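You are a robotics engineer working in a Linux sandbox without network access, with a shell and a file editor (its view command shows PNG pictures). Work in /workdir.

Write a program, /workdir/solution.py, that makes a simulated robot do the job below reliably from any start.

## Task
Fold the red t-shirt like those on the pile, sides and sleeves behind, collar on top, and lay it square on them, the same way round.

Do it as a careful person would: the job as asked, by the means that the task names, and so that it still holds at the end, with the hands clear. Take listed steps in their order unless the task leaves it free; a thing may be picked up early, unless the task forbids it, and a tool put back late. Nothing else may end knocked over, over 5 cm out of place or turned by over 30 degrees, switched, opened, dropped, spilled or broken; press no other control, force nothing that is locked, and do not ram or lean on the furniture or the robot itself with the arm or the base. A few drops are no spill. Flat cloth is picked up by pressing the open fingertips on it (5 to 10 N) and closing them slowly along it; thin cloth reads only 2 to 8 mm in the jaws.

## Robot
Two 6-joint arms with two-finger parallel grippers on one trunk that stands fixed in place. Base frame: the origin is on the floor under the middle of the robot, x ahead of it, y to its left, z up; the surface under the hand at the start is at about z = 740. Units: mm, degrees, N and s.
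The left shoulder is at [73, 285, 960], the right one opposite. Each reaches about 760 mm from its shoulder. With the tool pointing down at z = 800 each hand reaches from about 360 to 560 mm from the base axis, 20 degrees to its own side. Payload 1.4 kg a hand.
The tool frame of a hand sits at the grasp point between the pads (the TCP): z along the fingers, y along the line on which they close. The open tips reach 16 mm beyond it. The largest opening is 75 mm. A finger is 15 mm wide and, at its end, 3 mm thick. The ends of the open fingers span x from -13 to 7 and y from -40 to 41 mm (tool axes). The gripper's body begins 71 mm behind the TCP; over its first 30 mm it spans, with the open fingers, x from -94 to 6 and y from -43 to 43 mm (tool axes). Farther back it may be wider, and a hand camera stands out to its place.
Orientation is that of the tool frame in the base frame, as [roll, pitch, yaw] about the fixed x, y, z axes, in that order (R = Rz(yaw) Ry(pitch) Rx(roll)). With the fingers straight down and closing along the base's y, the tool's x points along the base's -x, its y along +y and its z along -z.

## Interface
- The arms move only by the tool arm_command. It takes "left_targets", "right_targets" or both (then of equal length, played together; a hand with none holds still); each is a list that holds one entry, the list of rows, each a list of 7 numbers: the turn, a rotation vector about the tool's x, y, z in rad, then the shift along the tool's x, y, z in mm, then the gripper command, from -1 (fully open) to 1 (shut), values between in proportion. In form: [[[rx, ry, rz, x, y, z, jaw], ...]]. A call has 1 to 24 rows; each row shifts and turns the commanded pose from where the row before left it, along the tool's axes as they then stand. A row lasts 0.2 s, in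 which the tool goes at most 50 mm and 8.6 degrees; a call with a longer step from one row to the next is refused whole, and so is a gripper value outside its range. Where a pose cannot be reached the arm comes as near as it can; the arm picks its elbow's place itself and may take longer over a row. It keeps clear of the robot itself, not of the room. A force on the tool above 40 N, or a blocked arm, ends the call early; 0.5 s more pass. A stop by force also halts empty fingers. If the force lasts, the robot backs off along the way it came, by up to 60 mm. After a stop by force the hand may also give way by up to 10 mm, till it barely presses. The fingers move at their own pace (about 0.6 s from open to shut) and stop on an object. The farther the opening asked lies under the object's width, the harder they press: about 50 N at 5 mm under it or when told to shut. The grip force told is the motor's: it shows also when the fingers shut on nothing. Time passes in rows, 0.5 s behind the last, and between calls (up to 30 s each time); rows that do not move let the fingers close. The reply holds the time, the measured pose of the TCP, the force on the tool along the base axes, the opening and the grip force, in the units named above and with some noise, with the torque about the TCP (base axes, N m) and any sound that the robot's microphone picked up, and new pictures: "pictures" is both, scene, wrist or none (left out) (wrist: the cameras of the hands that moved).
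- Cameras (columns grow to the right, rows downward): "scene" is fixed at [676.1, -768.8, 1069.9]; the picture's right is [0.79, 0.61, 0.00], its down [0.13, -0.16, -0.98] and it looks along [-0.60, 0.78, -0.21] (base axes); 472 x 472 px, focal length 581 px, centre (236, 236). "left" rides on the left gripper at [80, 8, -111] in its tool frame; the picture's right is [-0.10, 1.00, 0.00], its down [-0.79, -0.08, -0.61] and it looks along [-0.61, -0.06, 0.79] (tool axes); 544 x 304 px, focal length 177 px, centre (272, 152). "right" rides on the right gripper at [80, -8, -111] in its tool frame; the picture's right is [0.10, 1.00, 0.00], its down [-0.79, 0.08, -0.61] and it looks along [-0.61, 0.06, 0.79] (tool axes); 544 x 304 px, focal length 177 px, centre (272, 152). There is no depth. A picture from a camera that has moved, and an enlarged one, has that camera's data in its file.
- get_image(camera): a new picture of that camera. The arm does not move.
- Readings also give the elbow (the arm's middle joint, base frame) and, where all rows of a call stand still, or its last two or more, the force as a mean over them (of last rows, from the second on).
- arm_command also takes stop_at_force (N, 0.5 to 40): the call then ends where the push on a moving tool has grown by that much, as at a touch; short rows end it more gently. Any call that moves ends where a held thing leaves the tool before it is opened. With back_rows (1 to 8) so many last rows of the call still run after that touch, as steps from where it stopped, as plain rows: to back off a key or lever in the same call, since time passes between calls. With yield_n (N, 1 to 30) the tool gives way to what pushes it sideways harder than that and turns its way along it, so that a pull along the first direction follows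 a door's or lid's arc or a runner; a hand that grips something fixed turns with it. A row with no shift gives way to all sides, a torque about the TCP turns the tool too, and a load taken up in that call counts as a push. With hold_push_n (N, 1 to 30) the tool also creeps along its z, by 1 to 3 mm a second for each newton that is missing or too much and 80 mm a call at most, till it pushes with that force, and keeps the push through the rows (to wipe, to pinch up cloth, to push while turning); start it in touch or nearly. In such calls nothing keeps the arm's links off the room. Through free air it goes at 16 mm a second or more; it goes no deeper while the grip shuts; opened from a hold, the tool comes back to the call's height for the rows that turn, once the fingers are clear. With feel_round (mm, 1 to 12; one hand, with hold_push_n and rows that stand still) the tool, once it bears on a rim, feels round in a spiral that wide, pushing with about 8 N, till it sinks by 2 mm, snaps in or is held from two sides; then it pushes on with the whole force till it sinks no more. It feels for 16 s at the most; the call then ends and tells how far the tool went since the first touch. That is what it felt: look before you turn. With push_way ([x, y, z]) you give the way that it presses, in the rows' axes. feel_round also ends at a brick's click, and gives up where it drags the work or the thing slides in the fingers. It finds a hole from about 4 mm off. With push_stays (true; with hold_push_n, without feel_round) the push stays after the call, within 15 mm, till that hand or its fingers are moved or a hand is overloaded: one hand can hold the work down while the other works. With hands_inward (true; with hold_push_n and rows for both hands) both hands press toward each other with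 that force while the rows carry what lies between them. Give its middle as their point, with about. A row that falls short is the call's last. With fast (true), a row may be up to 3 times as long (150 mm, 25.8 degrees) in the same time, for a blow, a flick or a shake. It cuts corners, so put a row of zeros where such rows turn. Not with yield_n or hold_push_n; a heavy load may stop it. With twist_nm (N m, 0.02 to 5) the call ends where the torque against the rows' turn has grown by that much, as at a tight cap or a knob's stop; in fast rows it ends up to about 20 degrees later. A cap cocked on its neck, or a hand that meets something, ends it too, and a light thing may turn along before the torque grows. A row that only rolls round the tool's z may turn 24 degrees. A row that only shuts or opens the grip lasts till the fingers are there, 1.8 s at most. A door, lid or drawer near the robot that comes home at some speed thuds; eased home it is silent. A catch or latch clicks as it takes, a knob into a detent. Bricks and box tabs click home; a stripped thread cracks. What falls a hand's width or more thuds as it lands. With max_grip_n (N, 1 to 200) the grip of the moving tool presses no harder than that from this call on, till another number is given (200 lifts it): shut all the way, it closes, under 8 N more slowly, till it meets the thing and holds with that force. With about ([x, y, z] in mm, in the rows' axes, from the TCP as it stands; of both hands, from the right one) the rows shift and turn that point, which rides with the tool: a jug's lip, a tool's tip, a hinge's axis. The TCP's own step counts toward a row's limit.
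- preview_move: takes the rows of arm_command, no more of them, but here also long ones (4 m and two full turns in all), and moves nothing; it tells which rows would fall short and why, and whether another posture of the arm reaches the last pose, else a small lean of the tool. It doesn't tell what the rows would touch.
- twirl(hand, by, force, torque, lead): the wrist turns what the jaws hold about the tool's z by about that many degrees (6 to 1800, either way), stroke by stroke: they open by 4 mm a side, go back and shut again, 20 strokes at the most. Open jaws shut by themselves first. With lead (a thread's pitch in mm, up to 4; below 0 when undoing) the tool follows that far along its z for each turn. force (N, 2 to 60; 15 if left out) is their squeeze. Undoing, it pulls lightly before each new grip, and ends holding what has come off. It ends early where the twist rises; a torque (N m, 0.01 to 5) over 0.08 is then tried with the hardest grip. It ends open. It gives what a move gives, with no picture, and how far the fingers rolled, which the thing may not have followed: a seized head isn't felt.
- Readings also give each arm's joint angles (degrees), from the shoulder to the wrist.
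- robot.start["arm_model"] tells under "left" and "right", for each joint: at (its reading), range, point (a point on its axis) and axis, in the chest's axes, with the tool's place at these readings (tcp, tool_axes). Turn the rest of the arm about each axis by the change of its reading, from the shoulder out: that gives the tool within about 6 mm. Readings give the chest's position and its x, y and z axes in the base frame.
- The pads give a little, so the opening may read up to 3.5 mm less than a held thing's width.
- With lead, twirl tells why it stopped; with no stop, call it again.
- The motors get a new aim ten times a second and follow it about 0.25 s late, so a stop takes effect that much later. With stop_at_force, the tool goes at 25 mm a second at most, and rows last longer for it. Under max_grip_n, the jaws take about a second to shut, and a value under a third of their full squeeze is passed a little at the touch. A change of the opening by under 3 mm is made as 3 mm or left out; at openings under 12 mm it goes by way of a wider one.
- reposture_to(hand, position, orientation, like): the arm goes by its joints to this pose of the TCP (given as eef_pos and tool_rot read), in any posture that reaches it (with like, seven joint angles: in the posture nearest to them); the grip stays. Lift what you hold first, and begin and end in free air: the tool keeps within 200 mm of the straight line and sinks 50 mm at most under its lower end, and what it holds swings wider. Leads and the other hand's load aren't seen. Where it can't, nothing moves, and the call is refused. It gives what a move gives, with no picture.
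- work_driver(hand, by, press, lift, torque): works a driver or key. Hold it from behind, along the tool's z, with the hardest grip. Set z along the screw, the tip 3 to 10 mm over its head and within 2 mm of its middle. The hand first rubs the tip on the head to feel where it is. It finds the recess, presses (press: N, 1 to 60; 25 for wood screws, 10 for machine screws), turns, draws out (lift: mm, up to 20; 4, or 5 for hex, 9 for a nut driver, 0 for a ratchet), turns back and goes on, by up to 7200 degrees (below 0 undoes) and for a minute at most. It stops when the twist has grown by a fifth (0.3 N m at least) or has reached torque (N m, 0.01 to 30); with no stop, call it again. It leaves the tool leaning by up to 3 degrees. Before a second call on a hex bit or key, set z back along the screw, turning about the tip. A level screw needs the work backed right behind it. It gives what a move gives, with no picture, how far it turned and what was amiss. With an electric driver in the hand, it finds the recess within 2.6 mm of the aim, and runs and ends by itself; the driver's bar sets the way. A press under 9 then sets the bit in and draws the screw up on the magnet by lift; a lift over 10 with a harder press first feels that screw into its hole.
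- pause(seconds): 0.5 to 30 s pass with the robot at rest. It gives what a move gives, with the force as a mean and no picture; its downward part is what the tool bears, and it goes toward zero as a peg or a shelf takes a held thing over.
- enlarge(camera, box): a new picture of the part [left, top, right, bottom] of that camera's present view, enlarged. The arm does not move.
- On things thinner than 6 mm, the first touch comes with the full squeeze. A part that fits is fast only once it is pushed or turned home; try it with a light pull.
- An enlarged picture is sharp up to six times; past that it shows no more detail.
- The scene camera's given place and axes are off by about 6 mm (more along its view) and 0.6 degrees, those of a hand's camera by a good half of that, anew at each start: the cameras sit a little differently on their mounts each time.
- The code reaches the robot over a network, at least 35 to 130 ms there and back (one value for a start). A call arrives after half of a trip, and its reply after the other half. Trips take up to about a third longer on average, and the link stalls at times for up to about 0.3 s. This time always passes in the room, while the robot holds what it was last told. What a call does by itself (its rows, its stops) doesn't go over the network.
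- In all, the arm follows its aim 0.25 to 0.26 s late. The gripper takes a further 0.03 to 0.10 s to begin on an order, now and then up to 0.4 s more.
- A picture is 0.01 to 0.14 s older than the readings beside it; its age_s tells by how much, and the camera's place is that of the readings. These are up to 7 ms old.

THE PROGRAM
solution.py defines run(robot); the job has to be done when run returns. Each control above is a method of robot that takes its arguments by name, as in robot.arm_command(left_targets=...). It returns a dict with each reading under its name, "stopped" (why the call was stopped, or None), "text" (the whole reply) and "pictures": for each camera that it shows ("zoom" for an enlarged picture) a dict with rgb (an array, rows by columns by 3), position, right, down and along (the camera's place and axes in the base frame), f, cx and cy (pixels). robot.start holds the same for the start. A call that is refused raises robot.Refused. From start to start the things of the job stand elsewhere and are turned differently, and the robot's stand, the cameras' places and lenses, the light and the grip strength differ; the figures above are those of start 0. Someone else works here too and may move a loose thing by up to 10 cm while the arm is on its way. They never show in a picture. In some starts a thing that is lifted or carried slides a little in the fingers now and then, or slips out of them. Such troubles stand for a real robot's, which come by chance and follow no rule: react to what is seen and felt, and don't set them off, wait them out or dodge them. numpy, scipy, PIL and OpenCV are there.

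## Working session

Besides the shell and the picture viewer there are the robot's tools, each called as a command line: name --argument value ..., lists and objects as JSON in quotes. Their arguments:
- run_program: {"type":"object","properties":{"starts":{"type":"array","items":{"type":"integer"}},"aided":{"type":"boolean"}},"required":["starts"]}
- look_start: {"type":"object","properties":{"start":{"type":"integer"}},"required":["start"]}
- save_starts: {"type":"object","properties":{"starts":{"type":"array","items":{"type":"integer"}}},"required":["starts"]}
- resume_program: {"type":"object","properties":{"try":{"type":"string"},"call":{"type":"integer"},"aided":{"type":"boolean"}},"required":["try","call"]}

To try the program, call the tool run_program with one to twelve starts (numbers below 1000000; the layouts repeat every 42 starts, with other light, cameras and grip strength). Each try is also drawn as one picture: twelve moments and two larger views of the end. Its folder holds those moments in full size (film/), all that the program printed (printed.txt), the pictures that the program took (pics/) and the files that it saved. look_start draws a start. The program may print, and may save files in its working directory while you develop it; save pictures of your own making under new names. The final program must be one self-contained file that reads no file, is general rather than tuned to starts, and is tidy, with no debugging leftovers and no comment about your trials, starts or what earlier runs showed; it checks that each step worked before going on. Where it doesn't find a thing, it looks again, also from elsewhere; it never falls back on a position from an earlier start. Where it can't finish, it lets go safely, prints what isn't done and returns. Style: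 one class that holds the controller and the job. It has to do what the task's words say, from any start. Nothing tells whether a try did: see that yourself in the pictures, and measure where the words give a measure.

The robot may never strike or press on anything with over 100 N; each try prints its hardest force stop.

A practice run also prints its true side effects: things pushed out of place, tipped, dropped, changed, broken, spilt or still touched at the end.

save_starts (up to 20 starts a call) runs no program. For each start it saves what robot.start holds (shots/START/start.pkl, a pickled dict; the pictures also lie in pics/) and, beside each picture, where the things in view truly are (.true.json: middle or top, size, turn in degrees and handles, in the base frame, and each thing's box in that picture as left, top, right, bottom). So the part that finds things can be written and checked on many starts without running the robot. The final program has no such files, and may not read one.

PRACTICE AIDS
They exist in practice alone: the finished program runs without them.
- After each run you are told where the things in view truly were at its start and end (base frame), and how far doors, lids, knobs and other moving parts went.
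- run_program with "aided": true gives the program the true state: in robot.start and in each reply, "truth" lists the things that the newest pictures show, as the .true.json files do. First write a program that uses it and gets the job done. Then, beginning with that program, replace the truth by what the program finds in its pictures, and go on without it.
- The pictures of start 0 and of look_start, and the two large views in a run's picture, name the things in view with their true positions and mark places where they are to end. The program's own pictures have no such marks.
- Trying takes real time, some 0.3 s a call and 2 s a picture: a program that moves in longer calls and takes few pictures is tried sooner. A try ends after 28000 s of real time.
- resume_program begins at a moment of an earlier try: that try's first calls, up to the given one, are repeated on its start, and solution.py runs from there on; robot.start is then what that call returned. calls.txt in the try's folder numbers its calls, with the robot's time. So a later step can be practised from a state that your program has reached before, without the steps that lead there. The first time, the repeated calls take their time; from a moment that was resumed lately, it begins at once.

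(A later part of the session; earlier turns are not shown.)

View /workdir/view/m.jpg

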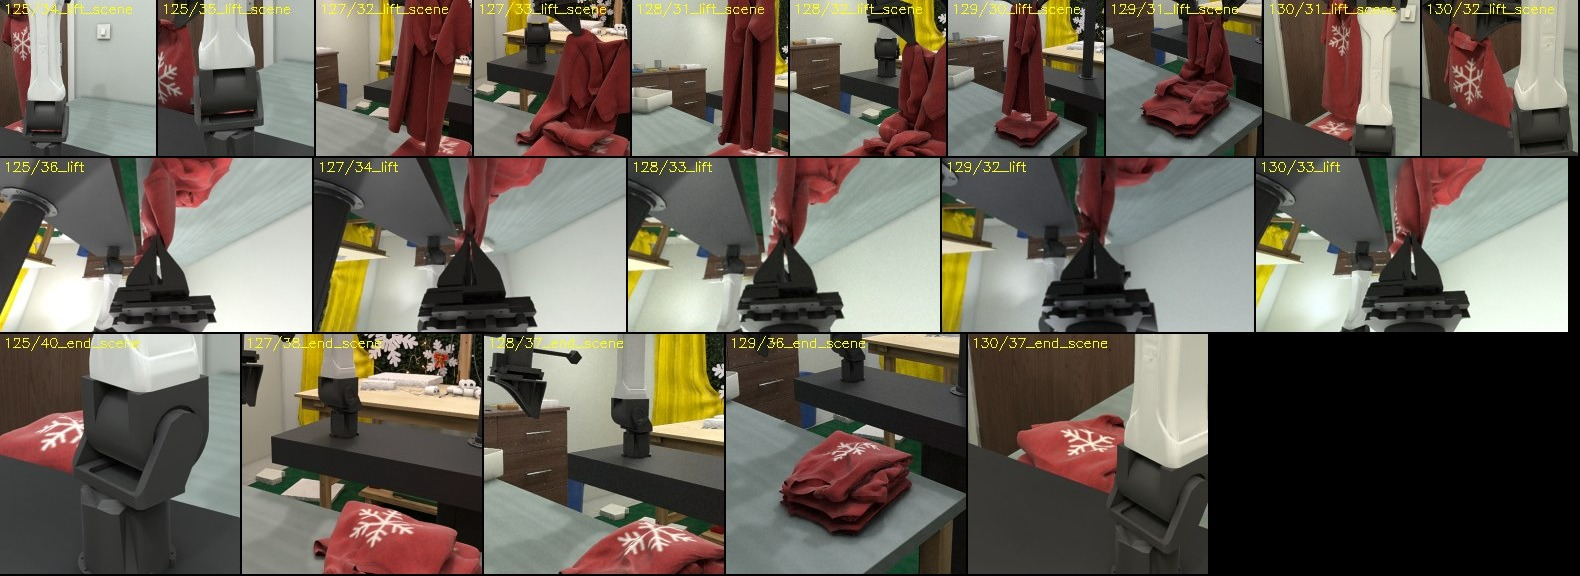

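```bash
cd /workdir && ls && ls dev tools && wc -l dev/core.py dev/lab.py solution.py
```

```text
dev
pics
runs
shots
solution.py
start0
tools
view
dev:
__pycache__
base.py
core.py
core15.py
dry.py
exp13.py
exp14.py
exp15.py
exp16.py
fake.py
lab.py

tools:
cal.py
cal2.py
cal3.py
cal4.py
cal5.py
calviews.py
camchk.py
ch.py
col.py
edges.py
f.py
m.py
mm.py
mont.py
ov.py
t1.py
t2.py
tip.py
v.py
  831 dev/core.py
   50 dev/lab.py
   47 solution.py
  928 total
```

```bash
cd /workdir && sed -n 1,420p dev/core.py
```

```text
"""Fold the red t-shirt from the basket and lay it on the pile of folded ones."""
from collections import namedtuple

import cv2
import numpy as np
from scipy.ndimage import map_coordinates
from scipy.optimize import least_squares, minimize
from scipy.spatial.transform import Rotation, Slerp

UP = np.array([0.0, 0.0, 1.0])
SIDE = {"left": 1.0, "right": -1.0}

# The arm: links (mm), the bend built into the forearm and the joints' ranges (degrees).
UPPER_ARM, FOREARM, WRIST, HAND, BEND = 264.0, 252.3, 74.0, np.array([44.0, 0.0, 166.4]), 13.76
LOW = np.array([-148.0, -88, 2, -88, 2, -118])
HIGH = np.array([173.0, 118, 175, 88, 178, 118])
FINGER = 16.0
WIDEST = 75.0
REST = np.array([-15.0, 0, 105, 70, 90, 0])
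# Postures that show the table in front of the robot from many sides.
SURVEY = {
    "left": [[-21, -6, 123, 79, 43, 99], [45, 22, 55, 74, 84, 107], [34, -3, 89, 51, 66, 86],
             [36, 6, 125, 2, 59, -91], [25, 39, 61, 72, 92, -32], [77, 11, 114, 76, 134, -100]],
    "right": [[-39, -3, 138, 67, 45, 101], [-30, -5, 136, 27, 41, 108], [20, 11, 123, 11, 53, 105],
              [44, 37, 49, 71, 85, 99], [55, 34, 73, 79, 131, -2], [20, -23, 149, 10, 50, -102]],
}
# Spread of an arm's errors: joint zeros, camera shift, camera turn, shift of the whole arm.
ERROR_SPREAD = np.repeat([0.6, 2.5, 3.5, 0.35, 4.0], 3)

# The table and what stands on it. Charts of it have 1 mm pixels, columns along x, rows along y.
TABLE, PILE_TOP, RIM = 740.0, 779.0, 820.0
CHART_ORIGIN, CHART_SIZE = np.array([100.0, -1060.0]), (700, 1340)
BASKET_HALF, PILE_HALF = np.array([148.0, 113.0]), np.array([114.5, 94.5])
# The flat shirt, measured from the middle of its neck: u toward the hem, v to the left.
TOP_EDGE = ([0, 25, 51, 132, 238], [0, -3, -13, 33, 92])
LENGTH, BODY_HALF = 410.0, 154.0

Place = namedtuple("Place", "middle angle")
ASIDE = Place(np.array([325.0, -840.0, RIM]), -65.0)
HANG = np.array([465.0, -200.0, 1380.0])
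View = namedtuple("View", "rgb eye axes focal centre free")


class Setback(Exception):
    """A step did not work out."""


def vec(*values):
    return np.array(values, float)


def unit(v):
    return np.asarray(v, float) / max(np.linalg.norm(v), 1e-9)


def turn(axis, degrees):
    return Rotation.from_rotvec(unit(axis) * np.radians(degrees)).as_matrix()


def heading(degrees):
    a = np.radians(degrees)
    return np.stack([np.cos(a), np.sin(a), 0 * a], -1)


def angle_of(v):
    return np.degrees(np.arctan2(v[1], v[0]))


def level(point, z):
    return vec(point[0], point[1], z)


def tool(yaw, lean):
    """Tool axes with the fingers down, leaning toward the heading yaw and closing across it."""
    return turn(UP, yaw) @ turn([0, 1, 0], 180 - lean)


def foot(hand):
    return vec(60, 300 * SIDE[hand], 960)


def bearing(hand, point):
    return angle_of(point - foot(hand))


def forward(hand, q):
    """Place and axes of the tool for one set of joint angles or for an array of sets."""
    q, s = np.asarray(q, float), -SIDE[hand]
    out, pitch = heading(s * q[..., 0]), q[..., 1:4].sum(-1)
    place = foot(hand) + 20 * out
    for length, slope in ((UPPER_ARM, q[..., 1]), (FOREARM, q[..., 1] + q[..., 2] - BEND), (WRIST, pitch)):
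        slope = np.radians(slope)[..., None]
        place = place + length * (out * np.sin(slope) + UP * np.cos(slope))
    arm = Rotation.from_euler("ZY", np.stack([s * q[..., 0], pitch], -1), degrees=True)
    wrist = Rotation.from_euler("XZ", np.stack([s * (q[..., 4] - 90), s * q[..., 5]], -1), degrees=True)
    axes = (arm * wrist).as_matrix()
    return place + axes @ HAND, axes


def inverse(hand, place, axes):
    """Joint angles for a tool pose; out of reach, the arm is stretched toward it."""
    s, w = -SIDE[hand], place - axes @ HAND - foot(hand)
    yaw = angle_of(w)
    out = heading(yaw)
    pitch = (np.degrees(np.arctan2(axes[:, 2] @ out, axes[2, 2])) + 60) % 360 - 60
    m = tool(yaw, 180 - pitch).T @ axes
    u, v = w @ out - 20 - WRIST * np.sin(np.radians(pitch)), w[2] - WRIST * np.cos(np.radians(pitch))
    elbow = np.arccos(np.clip((u * u + v * v - UPPER_ARM ** 2 - FOREARM ** 2) / (2 * UPPER_ARM * FOREARM), -1, 1))
    lift = np.degrees(np.arctan2(u, v) - np.arctan2(FOREARM * np.sin(elbow), UPPER_ARM + FOREARM * np.cos(elbow)))
    elbow = np.degrees(elbow) + BEND
    return vec(s * yaw, lift, elbow, pitch - lift - elbow, 90 + s * np.degrees(np.arctan2(-m[1, 2], m[2, 2])),
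               s * np.degrees(np.arctan2(-m[0, 1], m[0, 0])))


def slack(q):
    """Degrees left to the nearest joint limit or to a stretched elbow."""
    return min((q - LOW).min(), (HIGH - q).min(), q[2] - BEND - 12)


def drift(hand, error):
    """Shift of an arm with these errors; its readings agree with the room in front of its foot."""
    q = vec(20, 15, 115, 50, 90, 20)
    return error[12:] + forward(hand, q)[0] - forward(hand, q + error[:6])[0]


def corrected(view, hand, q, error):
    """The view with the camera where it truly is on an arm with these errors."""
    (p0, a0), (p1, a1) = forward(hand, q), forward(hand, q + error[:6])
    mount = Rotation.from_rotvec(np.radians(error[9:12])).as_matrix()
    return view._replace(eye=p1 + drift(hand, error) + a1 @ (a0.T @ (view.eye - p0) + error[6:9]),
                         axes=view.axes @ a0 @ mount.T @ a1.T)


def project(view, points):
    d = (points - view.eye) @ view.axes.T
    return view.centre + view.focal * d[..., :2] / np.maximum(d[..., 2:], 1e-3)


def rays(view, pixels):
    d = (np.asarray(pixels, float) - view.centre) / view.focal
    return np.concatenate([d, np.ones_like(d[..., :1])], -1) @ view.axes


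def finger_clearance(u, v, opening=0.0):
    """How far a direction (in pixels from a hand camera's centre) lies clear of the gripper."""
    return np.minimum(70 - v, np.maximum(-34 - v, 0.85 * (abs(u) - 0.65 * (v + 34 + opening))))


def chart(view, z):
    """The picture spread out on the level z, and where it shows that level."""
    x, y = np.meshgrid(*(o + np.arange(n, dtype=np.float32) for o, n in zip(CHART_ORIGIN, CHART_SIZE)))
    uv = project(view, np.stack([x, y, np.full_like(x, z)], -1)).astype(np.float32) - 0.5
    uv = np.clip(uv, -9, 9999)
    return cv2.remap(view.rgb, uv, None, cv2.INTER_LINEAR), cv2.remap(view.free, uv, None, cv2.INTER_NEAREST) > 0


def redness(rgb):
    r, g, b = np.moveaxis(rgb.astype(np.float32), -1, 0)
    return (r - g - 2 * np.maximum(g - b, 0)) / (r + g + 20)


def is_red(rgb):
    return redness(rgb) > 0.16


def outlines(mask, least):
    """Outlines of the patches of a mask that cover at least so many pixels, the largest first."""
    found = cv2.findContours(mask.astype(np.uint8), cv2.RETR_EXTERNAL, cv2.CHAIN_APPROX_NONE)[0]
    return sorted((c[:, 0] for c in found if cv2.contourArea(c) >= least), key=cv2.contourArea, reverse=True)


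def filled(outline, shape):
    return cv2.drawContours(np.zeros(shape[:2], np.uint8), [outline], 0, 1, -1) > 0


def disc(size):
    return cv2.getStructuringElement(cv2.MORPH_ELLIPSE, (size, size))


def closed(mask, size):
    return cv2.morphologyEx(mask.astype(np.uint8), cv2.MORPH_CLOSE, disc(size)) > 0


def middle_of(mask):
    return np.argwhere(mask).mean(0)[::-1] + CHART_ORIGIN


def whiteness(rgb, patch):
    """How white the largest light spot inside a red patch is, from 0 to 1."""
    white = np.clip(1 - redness(rgb) / 0.3, 0, 1) * cv2.erode(patch.astype(np.uint8), disc(7))
    spots = outlines(white > 0.5, 0)
    return white * cv2.dilate(filled(spots[0], rgb.shape).astype(np.uint8), disc(15)) if spots else 0 * white


def printed_patch(rgb):
    """The red patch of a chart that encloses the most print, and that print."""
    patches = [filled(o, rgb.shape) for o in outlines(closed(is_red(rgb), 13), 15000)]
    prints = [whiteness(rgb, patch) for patch in patches]
    best = max(zip(patches, prints), key=lambda pair: (pair[1] > 0.5).sum(), default=None)
    return best if best and (best[1] > 0.5).sum() > 2000 else None


def match_print(pattern, white):
    """The affine map that lays the pattern on the print in a chart, or None."""
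    warp = np.float32(np.c_[np.eye(2), middle_of(white > 0.5) - CHART_ORIGIN - (len(pattern) - 1) / 2])
    try:
        for blur in (4, 2):
            score, warp = cv2.findTransformECC(cv2.GaussianBlur(pattern, (0, 0), blur),
                                               cv2.GaussianBlur(white, (0, 0), blur), warp, cv2.MOTION_AFFINE)
    except cv2.error:
        return None
    return warp if score > 0.88 else None


def fit_rim(views, near):
    """Place of the basket whose rim, a thin light line, is best seen around a point, or None."""
    total, count = 0.0, 1e-3
    for view in views:
        rgb, seen = chart(view, RIM)
        light = cv2.GaussianBlur(rgb.min(2).astype(np.float32), (0, 0), 1.2)
        light = np.log(np.maximum(light, 0.5 * np.percentile(light[seen], 80)))
        ridge = cv2.morphologyEx(light, cv2.MORPH_TOPHAT, np.ones((13, 13), np.uint8))
        total, count = total + np.minimum(ridge, 0.15) * (seen & ~is_red(rgb)), count + seen
    ridge = np.float32(total / count)
    along = np.linspace(-0.85, 0.85, 12)
    rim = np.concatenate([np.c_[along, s + 0 * along][:, ::k] for s in (-1, 1) for k in (-1, 1)]) * BASKET_HALF

    def support(image, poses):
        u, v = heading(poses[:, 2:])[..., :2], heading(poses[:, 2:] + 90)[..., :2]
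        points = poses[:, None, :2] + rim[:, :1] * u + rim[:, 1:] * v - CHART_ORIGIN
        values = map_coordinates(image, [points[..., 1], points[..., 0]], order=1)
        return np.sqrt(values.reshape(len(poses), 4, -1).mean(2) + 1e-3).mean(1) ** 2

    steps = np.arange(-120, 121, 5.0)
    poses = np.stack(np.meshgrid(near.middle[0] + steps, near.middle[1] + steps, near.angle + np.arange(-45, 46, 3)), -1).reshape(-1, 3)
    best = poses[np.argmax(support(cv2.GaussianBlur(ridge, (0, 0), 3), poses))]
    fit = minimize(lambda x: -support(ridge, x[None])[0], best, method="Nelder-Mead",
                   options={"initial_simplex": best + np.r_[np.zeros((1, 3)), np.diag([3, 3, 1.5])]})
    return Place(level(fit.x, RIM), fit.x[2]) if -fit.fun > 0.05 else None


def lowest_ray(view, bearing_of=None):
    """The steepest ray to the outline of the hanging shirt, if asked only near the vertical through a ray."""
    edges = (rays(view, outline + 0.5) for outline in outlines(is_red(view.rgb), 1000))
    edges = (edge / np.linalg.norm(edge, axis=1, keepdims=True) for edge in edges)
    edge = next((edge for edge in edges if edge[:, 2].max() > 0), None)
    if edge is None:
        return None
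    if bearing_of is not None:
        edge = edge[abs(edge @ unit(np.cross(bearing_of, UP))) < 0.08]
    return edge[edge[:, 2] < edge[:, 2].min() + 0.01].mean(0) if len(edge) else None


def spot(place, u, v, z):
    """The point u along a place's heading and v to the left of it, at the height z."""
    return level(place.middle + u * heading(place.angle) + v * heading(place.angle + 90), z)


def sample(image, place, u, v):
    """A chart's values at points given along and across a place's heading."""
    along, across = heading(place.angle), heading(place.angle + 90)
    x, y = (place.middle[i] - CHART_ORIGIN[i] + u * along[i] + v * across[i] for i in (0, 1))
    return map_coordinates(np.float32(image), np.broadcast_arrays(y, x), order=1)


def shirt_patch(view, pile):
    """Chart of a view, and the patch that the shirt covers on the table beside the pile."""
    rgb, seen = chart(view, TABLE + 4)
    corners = np.array([spot(pile, i * (PILE_HALF[0] + 4), j * (PILE_HALF[1] + 4), pile.middle[2] + 6)
                        for i in (-1, 1) for j in (-1, 1)])
    cast = view.eye + (corners - view.eye) * (view.eye[2] - TABLE - 4) / (view.eye[2] - corners[0, 2])
    hidden = filled(cv2.convexHull(np.int32(np.r_[corners, cast][:, :2] - CHART_ORIGIN)), rgb.shape)
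    red = cv2.morphologyEx(np.uint8(is_red(rgb) & seen & ~hidden), cv2.MORPH_OPEN, disc(5))
    found = outlines(red, 15000)
    if not found:
        raise Setback("the shirt is not to be seen on the table")
    return rgb, filled(found[0], rgb.shape)


def top_edge(right, left):
    """Points of the shirt's top edge, so far to the right and left, with the way into the cloth."""
    v = np.r_[np.arange(-right, left + 1, 8.0), np.arange(-56, 57, 8.0)]
    return np.c_[np.interp(abs(v), *TOP_EDGE), v, 1.1 + 0 * v, 0 * v]


def side_seams():
    return np.array([(u, side * BODY_HALF, 0, -side) for u in np.arange(210.0, 380, 12) for side in (-1, 1)])


def fit_edge(patch, edge, near, reach=70.0, swing=24):
    """Place of the neck, heading for the hem, at which these edge points fit the patch best, and the misfit."""
    inside = np.uint8(patch)
    distance = cv2.distanceTransform(1 - inside, cv2.DIST_L2, 5) - cv2.distanceTransform(inside, cv2.DIST_L2, 5)

    def misfit(poses):
        along, across = heading(poses[:, 2:])[..., :2], heading(poses[:, 2:] + 90)[..., :2]
        total = 0
        for depth in (-6, 0, 6):
            u, v = (edge[:, :2] + depth * edge[:, 2:]).T[..., None]
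            points = poses[:, None, :2] - CHART_ORIGIN + u * along + v * across
            total += np.log1p(((map_coordinates(distance, points.T[::-1], order=1, mode="nearest") + depth) / 3) ** 2)
        return total.mean(0) / 3

    border = outlines(patch, 0)[0][::3] + CHART_ORIGIN
    border = np.r_[border[np.linalg.norm(border - near.middle[:2], axis=1) < reach], [near.middle[:2]]]
    poses = np.array([(x, y, near.angle + a) for x, y in border for a in range(-swing, swing + 1, 3)])
    best = poses[np.argmin(misfit(poses))]
    fit = minimize(lambda x: misfit(x[None])[0], best, method="Nelder-Mead",
                   options={"initial_simplex": best + np.r_[np.zeros((1, 3)), np.diag([2, 2, 2])]})
    return Place(level(fit.x, TABLE), fit.x[2]), fit.fun


def sleeve_spot(patch, neck, side):
    """Where to pinch the sleeve on this side: so far along and out from the neck."""
    u, v = np.arange(20.0, 250), np.arange(BODY_HALF - 20, 280)
    covered = sample(patch, neck, u[:, None], side * v) > 0.5
    wide = np.flatnonzero(covered.sum(0) > 28)
    if not len(wide) or v[wide[-1]] < BODY_HALF + 25:
        raise Setback("a sleeve does not lie spread out")
    out = min(wide[-1] - 24, 194 - int(v[0]))
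    return u[covered[:, out + 10:out + 20].any(1)].mean(), v[out]


def side_edges(patch, neck, u):
    """How far the shirt reaches to the right and to the left of its middle line, so far from the neck."""
    v = np.arange(-300.0, 301)
    covered = sample(patch, neck, np.asarray(u, float)[:, None], v) > 0.5
    return -np.where(covered, v, 0).min(1), np.where(covered, v, 0).max(1)


def crossing(eyes, directions):
    """The point nearest to all rays, and the most by which one misses it."""
    across = [np.eye(3) - np.outer(d, d) for d in directions]
    point = np.linalg.lstsq(sum(across), sum(a @ e for a, e in zip(across, eyes)), rcond=None)[0]
    return point, max(np.linalg.norm(a @ (point - e)) for a, e in zip(across, eyes))


def area(middle, half_x, half_y, z):
    return region(Place(middle, 0), (-half_x, half_x), (-half_y, half_y), z)


def region(place, along, across, z):
    """A grid of points over a rectangle that is given along and across a place's heading."""
    return np.array([spot(place, u, v, z) for u in np.linspace(*along, 5) for v in np.linspace(*across, 7)])


class ShirtFolder:
    """Drives both arms in the room's true frame and does the job with them."""

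    def __init__(self, robot):
        self.robot = robot
        self.state = dict(robot.start)
        self.error = {hand: np.zeros(15) for hand in SIDE}
        self.jaw = {hand: min(self.state[hand + "_opening"], WIDEST) for hand in SIDE}
        self.mount = {}
        for hand in SIDE:
            picture, (place, axes) = robot.start["pictures"][hand], self.read_pose(hand)
            self.mount[hand] = (axes.T @ (picture["position"] - place),
                                np.array([picture[k] for k in ("right", "down", "along")]) @ axes)

    # ---- Moving ----

    def call(self, name, **arguments):
        reply = getattr(self.robot, name)(**arguments)
        self.state.update(reply)
        return reply

    def read_pose(self, hand):
        axes = Rotation.from_euler("xyz", self.state[hand + "_tool_rot"], degrees=True).as_matrix()
        return vec(*self.state[hand + "_eef_pos"]), axes

    def joints(self, hand):
        return inverse(hand, *self.read_pose(hand))

    def pose(self, hand, q=None):
        """True place and axes of the fingertips, now or at these joint readings."""
        place, axes = forward(hand, (self.joints(hand) if q is None else q) + self.error[hand][:6])
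        return place + drift(hand, self.error[hand]) + FINGER * axes[..., 2], axes

    def solve(self, hand, tip, axes):
        """Joint readings that put the fingertips there, leaning the tool as far as the reach asks."""
        tip, hinge = tip - drift(hand, self.error[hand]), heading(bearing(hand, tip) - 90)
        for lean in sorted(range(-60, 91), key=abs):
            leant = turn(hinge, lean) @ axes
            for _ in range(4):
                q = inverse(hand, tip - FINGER * leant[:, 2], leant) - self.error[hand][:6]
                if abs(q[5]) < HIGH[5] - 4:
                    break
                leant = leant @ turn(UP, SIDE[hand] * (q[5] - np.sign(q[5]) * (HIGH[5] - 6)))
            if slack(q) >= 3:
                return q
        raise Setback(f"the {hand} hand cannot reach {tip.round()}")

    def send(self, rows, **options):
        for i in range(0, max(map(len, rows.values())), 24):
            reply = self.call("arm_command", **{h + "_targets": [r[i:i + 24]] for h, r in rows.items()}, **options)
            if reply["stopped"]:
                raise Setback(reply["stopped"].split(";")[0])

    def follow(self, tracks, step=44.0, gently=False):
        """Go through finely spaced joint readings, the hands in time with each other."""
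        poses = {hand: forward(hand, track) for hand, track in tracks.items()}
        poses = {hand: (p, Rotation.from_matrix(a)) for hand, (p, a) in poses.items()}
        cost = np.max([np.maximum(np.linalg.norm(np.diff(p, axis=0), axis=1) / step,
                                  np.degrees((r[:-1].inv() * r[1:]).magnitude()) / 8) for p, r in poses.values()], 0)
        clock = np.r_[0, np.cumsum(cost + 1e-6)]
        share = np.linspace(0, 1, int(np.ceil(clock[-1] * (1.6 if gently else 1))) + 1)
        ticks = clock[-1] * ((1 - np.cos(np.pi * share)) / 2 if gently else share)
        rows = {}
        for hand, (p, r) in poses.items():
            p, r = np.array([np.interp(ticks, clock, c) for c in p.T]).T, Slerp(clock, r)(ticks)
            rows[hand] = np.c_[(r[:-1].inv() * r[1:]).as_rotvec(), r[:-1].inv().apply(np.diff(p, axis=0)),
                               np.full(len(ticks) - 1, 1 - 2 * self.jaw[hand] / WIDEST)].tolist()
        self.send(rows)

    def swing(self, postures, **pace):
        """Go to joint readings by turning the joints evenly."""
        self.follow({hand: np.linspace(self.joints(hand), q, 40) for hand, q in postures.items()}, **pace)

    def travel(self, ways, step=44.0, gently=False):
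```

```bash
cd /workdir && sed -n 420,831p dev/core.py
```

```text
    def travel(self, ways, step=44.0, gently=False):
        """Take the fingertips along straight lines through poses, as many for each hand."""
        tracks = {}
        for hand, way in ways.items():
            tracks[hand] = [self.joints(hand)]
            for (p0, a0), (p1, a1) in zip([self.pose(hand)] + way, way):
                spin = Rotation.from_matrix(a0.T @ a1).as_rotvec()
                for t in np.linspace(0, 1, 13)[1:]:
                    axes = a0 @ Rotation.from_rotvec(t * spin).as_matrix()
                    tracks[hand].append(self.solve(hand, p0 + t * (p1 - p0), axes))
        self.follow(tracks, step, gently)

    def settle(self, goals, within=3.5):
        """Take up what the soft joints have left short of these poses."""
        for _ in range(2):
            short = {h: [g] for h, g in goals.items() if np.linalg.norm(self.pose(h)[0] - g[0]) > within}
            if short:
                self.travel(short)

    def jaws(self, openings, rows=1, **options):
        """Bring the jaws to these openings over so many rows while the tools stand still."""
        steps = {hand: np.linspace(self.jaw[hand], opening, rows + 1)[1:] for hand, opening in openings.items()}
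        self.jaw.update(openings)
        self.send({h: [[0.0] * 6 + [1 - 2 * float(o) / WIDEST] for o in s] for h, s in steps.items()}, **options)

    def holds(self, hand):
        return self.jaw[hand] == 0 and self.state[hand + "_opening"] > 0.8

    # ---- Seeing ----

    def snap(self, hand, points=None):
        """A view from a hand's camera, enlarged to the points if any are given."""
        picture = self.call("get_image", camera=hand)["pictures"][hand]
        view = self.as_view(hand, picture)
        if points is not None:
            uv = project(view, points)
            box = np.r_[np.maximum(uv.min(0) - 12, 0), np.minimum(uv.max(0) + 12, view.rgb.shape[1::-1])]
            view = self.as_view(hand, self.call("enlarge", camera=hand, box=[int(b) for b in box])["pictures"]["zoom"])
        return view

    def as_view(self, hand, picture):
        view = View(picture["rgb"], vec(*picture["position"]), np.array([picture[k] for k in ("right", "down", "along")]),
                    picture["f"], vec(picture["cx"], picture["cy"]), None)
        pixels = np.stack(np.meshgrid(*map(np.arange, view.rgb.shape[1::-1])), -1)
        d = rays(view, pixels) @ self.read_pose(hand)[1] @ self.mount[hand][1].T
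        free = finger_clearance(*np.moveaxis(177 * d[..., :2] / d[..., 2:], -1, 0), self.jaw[hand]) > 0
        return corrected(view._replace(free=free.astype(np.uint8)), hand, self.joints(hand), self.error[hand])

    def viewpoint(self, hand, points, lowest=930.0):
        """Joint readings from which the camera sees level points large, squarely and clear of the fingers."""
        offset, camera = self.mount[hand]
        low, high = np.maximum(LOW + 6, [-95, -35, 35, -90, 35, -120]), np.minimum(HIGH - 6, [75, 120, 180, 90, 145, 120])

        def merit(q):
            tip, axes = self.pose(hand, q)
            eye = tip + axes @ (offset - FINGER * UP)
            d = points - eye[:, None]
            seen = d @ axes @ camera.T
            u, v = np.moveaxis(177 * seen[..., :2] / np.maximum(seen[..., 2:], 1), -1, 0)
            margin = np.minimum(np.minimum(250 - abs(u), v + 150), finger_clearance(u, v)).min(1)
            distance = np.linalg.norm(d, axis=2)
            facing = np.maximum(-d[..., 2] / distance, 1e-6)
            return ((np.log(facing / distance ** 2) + 2 * facing).mean(1) + 0.1 * np.minimum(margin - 6, 0)
                    - 0.05 * np.maximum(lowest - np.minimum(tip[:, 2], eye[:, 2] - 20), 0)
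                    - 0.05 * np.maximum(160 - np.minimum(tip[:, 0], eye[:, 0]), 0) - 0.002 * abs(q - REST).max(1))

        random = np.random.default_rng(0)
        q = random.uniform(low, high, (4000, 6))
        for spread in (15, 10, 6, 4, 2, 1):
            q = q[np.argsort(-merit(q))[:30]]
            q = np.clip(np.r_[q, np.repeat(q, 30, 0) + random.normal(0, spread, (900, 6))], low, high)
        return q[np.argmax(merit(q))]

    def look(self, hand, points):
        self.jaw[hand] = 0.0
        self.swing({hand: self.viewpoint(hand, points)})
        return self.snap(hand, points)

    def rest(self, *hands):
        self.swing({hand: REST for hand in hands})

    def calibrate(self):
        """Find both arms' errors from the print on the pile as it shows from many postures."""
        self.error = {hand: np.zeros(15) for hand in SIDE}
        self.jaw = {hand: 0.0 for hand in SIDE}
        self.rest(*SIDE)
        shots = []
        for hand in SIDE:
            for posture in SURVEY[hand]:
                self.swing({hand: posture})
                view = self.snap(hand)
                found = printed_patch(chart(view, PILE_TOP)[0])
                if found:
                    shots.append((hand, self.joints(hand), view, found[1]))
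            self.rest(hand)
        return self.fit_errors(shots)

    def fit_errors(self, shots):
        marks = 40.0 * np.array([(0, 0), (1, 0), (-1, 0), (0, 1), (0, -1)])
        seen = []
        for *_, white in sorted(shots, key=lambda shot: -shot[2].axes[2, 2] ** 2)[:4]:
            pattern = cv2.getRectSubPix(white, (161, 161), tuple(middle_of(white > 0.5) - CHART_ORIGIN))
            warps = [(shot, match_print(pattern, shot[3])) for shot in shots]
            seen = max(seen, [(hand, q, view, np.c_[marks + 80, np.ones(5)] @ warp.T + CHART_ORIGIN)
                              for (hand, q, view, _), warp in warps if warp is not None], key=len)
            if len(seen) == len(shots):
                break
        if min(sum(shot[0] == hand for shot in seen) for hand in SIDE) < 4:
            return None

        def misfit(x):
            points = x[30:33] + np.c_[marks @ (np.eye(2) + x[33:].reshape(2, 2)), np.zeros(5)]
            error = dict(zip(SIDE, x[:30].reshape(2, 15)))
            pixels = [project(corrected(view, hand, q, error[hand]), points)
                      - project(view, np.c_[spots, np.full(5, PILE_TOP)]) for hand, q, view, spots in seen]
            return np.r_[np.ravel(pixels) / 0.7, x[:30] / np.tile(ERROR_SPREAD, 2), (x[32] - PILE_TOP) / 3]

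        fit = least_squares(misfit, np.r_[np.zeros(30), seen[0][3][0], PILE_TOP, np.zeros(4)], x_scale="jac")
        self.fit = fit
        if np.std(fit.fun[:-31]) > 1.5:
            return None
        self.error = dict(zip(SIDE, fit.x[:30].reshape(2, 15)))
        return fit.x[30:33]

    # ---- The pile and the basket ----

    def find_pile(self, near):
        """Place of the pile's top; its angle points to the collar."""
        for half in (150, 230):
            found = printed_patch(chart(self.look("left", area(near, half, half, PILE_TOP)), PILE_TOP)[0])
            if found:
                middle, size, angle = cv2.minAreaRect(outlines(found[0], 0)[0])
                near, angle = level(middle + CHART_ORIGIN, PILE_TOP), (angle + 45) % 90 - 45
                if abs(min(size) - 185) < 15 and abs(max(size) - 223) < 15:
                    return Place(near + 4 * heading(angle), angle)
        raise Setback("the pile is not to be seen")

    def find_basket(self, near):
        views = []
        for shift in (0, -90, 90):
            views.append(self.look("right", area(near.middle + vec(0, shift, 0), 150, 130, RIM - 30)))
            views[-1] = self.snap("right")
            basket = fit_rim(views, near)
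            if basket:
                return basket
        raise Setback("the basket is not to be seen")

    def slide_basket(self, basket, goal):
        """Take the basket by its left wall and slide it round the right arm's foot to the goal."""
        def grip_at(place):
            return level(place.middle + BASKET_HALF[1] * heading(place.angle + 90), RIM - 28), tool(place.angle, 30)

        base = level(foot("right"), RIM)
        ends = np.array([(np.linalg.norm(p.middle - base), bearing("right", p.middle), p.angle) for p in (basket, goal)])
        way = [grip_at(Place(base + r * heading(a), angle)) for r, a, angle in np.linspace(*ends, 7)[1:]]
        tip, axes = grip_at(basket)
        self.jaw["right"] = 44.0
        self.swing({"right": self.solve("right", tip + 120 * UP, axes)})
        self.travel({"right": [(tip + 45 * UP, axes)]})
        self.settle({"right": (tip + 45 * UP, axes)})
        self.travel({"right": [(tip, axes)]}, 25)
        self.jaws({"right": 0.0})
        if self.holds("right"):
            self.travel({"right": way})
        self.jaws({"right": 30.0})
        tip, axes = self.pose("right")
        self.travel({"right": [(tip + 50 * UP, axes), (tip - 50 * axes[:, 2] + 100 * UP, axes)]})

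    # ---- Handling cloth ----

    def upright(self, hand, tip, lean=0.0, roll=0.0):
        """The reachable pose at tip whose tool leans nearest to so much away from the arm's foot."""
        return tip, self.pose(hand, self.solve(hand, tip, tool(bearing(hand, tip), lean) @ turn(UP, roll)))[1]

    def squarely(self, hand, tip, yaw, lean=0):
        """The pose at tip with level fingertips that close across yaw, leaning no more than the reach asks."""
        for axes in (tool(yaw, more) for more in range(lean, 46)):
            pressed = tip - drift(hand, self.error[hand]) - 22 * UP - (FINGER - 4) * axes[:, 2]
            if slack(inverse(hand, pressed, axes) - self.error[hand][:6]) >= 3:
                return tip, axes
        raise Setback(f"the {hand} hand cannot pinch at {tip.round()}")

    def pinch(self, spots, opening=46.0, push=6.5, hover=60.0):
        """Press the open fingertips on cloth at these poses and shut them; tells whether all hold some."""
        self.jaw.update({hand: opening for hand in spots})
        self.swing({hand: self.solve(hand, tip + hover * UP, axes) for hand, (tip, axes) in spots.items()})
        near = {hand: (tip + 12 * UP, axes) for hand, (tip, axes) in spots.items()}
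        self.travel({hand: [pose] for hand, pose in near.items()})
        self.settle(near)
        ways = {hand: self.shut_on(hand, push) for hand in spots}
        self.travel({hand: [(self.pose(hand)[0] - 22 * way + 12 * UP, self.pose(hand)[1])] for hand, way in ways.items()})
        return all(map(self.holds, spots))

    def shut_on(self, hand, push):
        """Shut the jaws along the table; the soft wrist would skid if the push were not aimed back at the arm."""
        tip, axes = self.pose(hand)
        way = unit(-UP - 0.8 * level(axes[:, 2], 0) - 0.1 * heading(bearing(hand, tip)) - 0.4 * (1 + axes[2, 2]) * level(axes[:, 2], 0))
        jaws = np.r_[np.full(5, self.jaw[hand]), np.linspace(self.jaw[hand], 0, 7)[1:], 0]
        self.jaw[hand] = 0.0
        for rows in (jaws, np.zeros(3)):
            reply = self.call("arm_command", hold_push_n=float(-push * way[2]), push_way=(way @ axes).tolist(),
                              **{hand + "_targets": [[[0.0] * 6 + [1 - 2 * float(o) / WIDEST] for o in rows]]})
            if not reply["stopped"]:
                break
        return way

    def pinch_firmly(self, spots, inward, opening=46.0):
        """Pinch; where that catches nothing, try again a little farther into the cloth."""
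        for again in range(3):
            if self.pinch({hand: (tip + 6 * again * inward, axes) for hand, (tip, axes) in spots.items()},
                          opening + 6 * again, 6.5 + 1.5 * again):
                return
            self.let_go({hand: np.zeros(3) for hand in spots}, 44.0)
        raise Setback("the fingers catch no cloth")

    def let_go(self, shifts, opening=32.0, rise=6.0):
        """Open the jaws, draw them off the cloth by these shifts and lift them."""
        self.jaws({hand: opening for hand in shifts})
        poses = {hand: self.pose(hand) for hand in shifts}
        self.travel({hand: [(tip + shifts[hand] + rise * UP, axes), (tip + 1.2 * shifts[hand] + 70 * UP, axes)]
                     for hand, (tip, axes) in poses.items()}, 25)

    # ---- From the basket to the table ----

    def hang_from_basket(self, basket):
        """Pinch the end of the heap that points to the arm and hold the shirt up by it."""
        view = self.look("right", area(basket.middle - 50 * heading(basket.angle), 90, 90, TABLE + 10))
        along = heading(basket.angle)
        heaps = [o + CHART_ORIGIN for o in outlines(is_red(chart(view, TABLE + 8)[0]), 4000)]
        heaps = [o for o in heaps if np.linalg.norm(o.mean(0) - basket.middle[:2]) < 200]
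        if not heaps:
            raise Setback("no shirt shows in the basket")
        end = level(heaps[0][np.argmin(heaps[0] @ along[:2])], TABLE + 6)
        spot = self.check_point(end, 2) + 17 * along - 8 * heading(basket.angle + 90)
        axes = self.pose("right", self.solve("right", spot + 10 * UP, tool(basket.angle, 0)))[1]
        return self.pinch({"right": (spot, axes)}, 45.0, hover=130)

    def check_point(self, point, corner):
        return point

    def hold_up(self):
        """Lift the shirt clear of the basket and bring it to hang in front of the left arm."""
        tip, axes = self.pose("right")
        base, toward = level(foot("right"), 0), bearing("right", tip)
        way = [self.upright("right", base + r * heading(toward + a) + z * UP, lean)
               for r, a, z, lean in ((550, 8, 1200, 65), (500, 18, 1350, 90))]
        self.travel({"right": [(level(tip, 940), axes)] + way})
        self.swing({"right": self.solve("right", HANG, tool(15, 90))}, gently=True)

    def watch_post(self, height=1053.0, lean=55.0):
        toward = bearing("left", HANG)
        self.jaw["left"] = 56.0
        self.swing({"left": self.solve("left", level(HANG, height) - 175 * heading(toward), tool(toward, lean))})

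    def sight_low_tip(self, bearing_of=None):
        """The left camera's place and its ray to the low tip of the hanging shirt, once that is at rest."""
        last = np.zeros(3)
        for _ in range(7):
            view = self.snap("left")
            ray = lowest_ray(view, bearing_of)
            if ray is None:
                raise Setback("no shirt hangs from the right hand")
            if np.linalg.norm(ray - last) < 0.015:
                break
            last = ray
            self.call("pause", seconds=0.5)
        return view.eye, unit(ray)

    def catch_low_tip(self):
        """Take the low tip of the hanging shirt with the left hand; tells whether it holds it."""
        self.watch_post()
        above = self.sight_low_tip()
        self.watch_post(1020.0, 85.0)
        tip = crossing(*zip(above, self.sight_low_tip(above[1])))[0]
        tip = self.check_point(tip, 0)
        axes = tool(bearing("left", tip), 90)
        self.travel({"left": [(tip + ahead * axes[:, 2] + up * UP, axes) for ahead, up in ((-95, -10), (-30, -20))]})
        self.travel({"left": [(tip + 22 * axes[:, 2] + 13 * UP, axes)]})
        self.jaws({"left": 0.0})
        return self.holds("left")

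    def place_for_shirt(self, x, angle, margin):
        """Where the neck is to lie, so that the left sleeve is clear of the pile."""
        edge = min(spot(self.pile, u, -PILE_HALF[1], 0)[1] for u in (-PILE_HALF[0], 0))
        return Place(vec(x, edge - margin, TABLE), angle)

    def spread(self, neck, rolls):
        """Stretch the shirt between the hands and draw it out on the table, away from the robot."""
        span = np.linalg.norm(self.pose("left")[0] - self.pose("right")[0]) + 18
        angle = neck.angle - 48
        end = spot(neck, 414, 106, 0) - span / 2 * heading(angle + 90)
        run = (end[0] - 208) / heading(angle)[0]

        def carry(stations, **pace):
            self.travel({hand: [self.upright(hand, level(middle, TABLE + z + 4 * SIDE[hand]) + SIDE[hand] * span / 2 * heading(a + 90),
                                             lean, rolls[hand]) for middle, a, z, lean in stations]
                         for hand in SIDE}, **pace)

        def station(share, z, lean):
            return end - (1 - share) * run * heading(angle), angle, z, lean

        carry([(vec(420, -290, 0), 0, 460, 75)])
        carry([station(0, 325, 30)], gently=True)
        self.note("ready")
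        carry([station(0.07, 265, 30), station(0.55, 135, 20), station(0.88, 48, 5), station(1, 22, 0)], step=36)
        if not all(map(self.holds, SIDE)):
            raise Setback("the shirt slipped from the fingers")

    def note(self, what):
        pass

    def turn_over(self, hand, goal, axes, rise):
        """Take the pinched cloth along an arch, so high, to the goal."""
        tip, first = self.pose(hand)
        spin = Rotation.from_matrix(first.T @ axes).as_rotvec()
        self.travel({hand: [(tip + (goal - tip) * (1 - np.cos(np.pi * t)) / 2 + rise * np.sin(np.pi * t) * UP,
                             first @ Rotation.from_rotvec(t * spin).as_matrix()) for t in np.linspace(0, 1, 7)[1:]]}, 33)

    def put_down(self, neck):
        """Let go of the spread shirt with both hands."""
        self.jaws({"left": 40.0, "right": 44.0})
        ways = {}
        for hand in SIDE:
            tip, axes = self.pose(hand)
            back = -35 * axes[:, 2] + 8 * UP if hand == "left" else 14 * heading(neck.angle - 70) + 10 * UP
            ways[hand] = [(tip + back, axes), (tip + 1.5 * back + 70 * UP, axes)]
        self.travel(ways, 25)

    # ---- Folding ----

    def survey(self, near, along, across):
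        """The patch that the shirt covers, seen from above with the left hand out of the way."""
        self.jaw = {hand: 0.0 for hand in SIDE}
        points = region(near, along, across, TABLE)
        self.swing({"left": self.solve("left", vec(380, 70, 1000), tool(-70, 25))})
        return shirt_patch(self.look("right", points), self.pile)[1]

    def take_top(self, neck, across, opening=46.0, inset=4.0):
        """Pinch the top edge with both hands, so far to the left and right of the neck."""
        along = max(np.interp(abs(v), *TOP_EDGE) for v in across.values()) + opening / 2 + inset
        tips = {hand: spot(neck, along, v, TABLE + 8 + 4 * (hand == "left")) for hand, v in across.items()}
        spots = {"left": self.squarely("left", tips["left"], bearing("left", tips["left"]), 30),
                 "right": self.squarely("right", tips["right"], neck.angle - 65, -10)}
        self.pinch_firmly(spots, heading(neck.angle), opening)
        self.grips = {hand: (across[hand], turn(UP, -neck.angle) @ axes) for hand, (_, axes) in spots.items()}
        return along

    def carry(self, stations, **pace):
        """Take the held top edge through stations: a place, how far along it, a height and a stretch."""
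        self.travel({hand: [(spot(place, u, v + SIDE[hand] * stretch, z), turn(UP, place.angle) @ axes)
                            for place, u, z, stretch in stations] for hand, (v, axes) in self.grips.items()}, **pace)
        if not all(map(self.holds, SIDE)):
            raise Setback("the shirt slipped from the fingers")

    def shake_out(self, neck, goal):
        """Lift the shirt by its shoulders and lay it flat, face down, with the neck at the goal."""
        held = self.take_top(neck, {"left": 132.0, "right": -132.0})
        drop = LENGTH - held - 20
        self.carry([(neck, held + 45, TABLE + 130, 0), (goal, 200, TABLE + drop + 70, 3)], step=36)
        self.carry([(goal, 425, TABLE + drop + 42, 4)], gently=True)
        self.note("hangs")
        self.carry([(goal, 415, TABLE + drop - 8, 4), (goal, 218, TABLE + 0.52 * drop, 4),
                    (goal, held + 25, TABLE + 46, 4), (goal, held, TABLE + 20, 4)], step=33)
        self.let_go({hand: -20 * heading(goal.angle) for hand in SIDE}, 36.0, 10)

    def fold_sleeve(self, neck, patch, side, half):
        """Turn a sleeve and its side over onto the back, till the fold lies so far from the middle line."""
        u, v = sleeve_spot(patch, neck, side)
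        inward = -side * heading(neck.angle + 90)
        self.pinch_firmly({"right": self.squarely("right", spot(neck, u, side * v, TABLE + 6), neck.angle)}, inward)
        axes = tool(neck.angle, 0)
        goal = spot(neck, 136, side * (2 * half - (v - 23) + 18), TABLE + (20 if side < 0 else 26))
        self.turn_over("right", goal, axes, 0.7 * (v - 23 - half))
        edge = self.fold_edge(neck, side)
        self.travel({"right": [(goal + np.clip(2 * (edge - half), 0, 60) * inward, axes)]}, 25)
        self.fold_edge(neck, side)
        self.let_go({"right": 14 * inward}, 34.0, 10)

    def fold_edge(self, neck, side):
        """How far from the middle line the fold lies that the right hand is making."""
        rgb, seen = chart(self.snap("right"), TABLE + 8)
        v = np.arange(50.0, 200)
        bare = sample(seen & ~is_red(rgb), neck, np.arange(60.0, 111, 5)[:, None], side * v) > 0.5
        bare = np.minimum(bare[:, :-6], bare[:, 6:])
        return np.median(v[bare.argmax(1)])

    def fold_hem(self, neck, side, half):
        inward = -side * heading(neck.angle + 90)
        self.pinch_firmly({"right": self.squarely("right", spot(neck, 345, side * 124, TABLE + 6), neck.angle)}, inward)
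        self.turn_over("right", spot(neck, 345, side * (2 * half - 101), TABLE + 18), self.pose("right")[1], 22)
        self.let_go({"right": 40 * inward}, 30.0, 0)

    def draw_near(self, neck, shift):
        """Drag the collar end of the strip toward the left arm."""
        tip = spot(neck, 40, 62, TABLE + 8)
        self.pinch_firmly({"right": self.squarely("right", tip, neck.angle - 90)}, heading(neck.angle))
        self.travel({"right": [(level(tip + shift, TABLE + 14), self.pose("right")[1] @ turn(UP, np.linalg.norm(shift) / 4))]}, 20)
        self.let_go({"right": np.zeros(3)}, 44.0)

    def lay_on_pile(self, neck, held, opening, loose, stroke):
        """Hang the strip over the pile, lay its lower half toward the robot and its upper half back over that."""
        pile, top = self.pile, self.pile.middle[2]
        drop = LENGTH - held
        end = PILE_HALF[0] - 9 - held - opening / 2
        self.carry([(neck, held + 45, TABLE + 130, 0), (neck._replace(angle=neck.angle - 6), 90, TABLE + drop + 70, -loose)], step=36)
        self.carry([(pile, -8, top + drop + 32, -loose)], gently=True)
        self.note("over")
        self.carry([(pile, -18, top + drop - 24, -loose), (pile, -125, top + 218, -loose / 2)], step=30)
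        self.note("low")
        self.carry([(pile, -35, top + 135, 0), (pile, end, top + 30, 3)], step=30)
        self.note("set")
        self.let_go({hand: stroke * heading(pile.angle) for hand in SIDE}, 30.0, 0)
```

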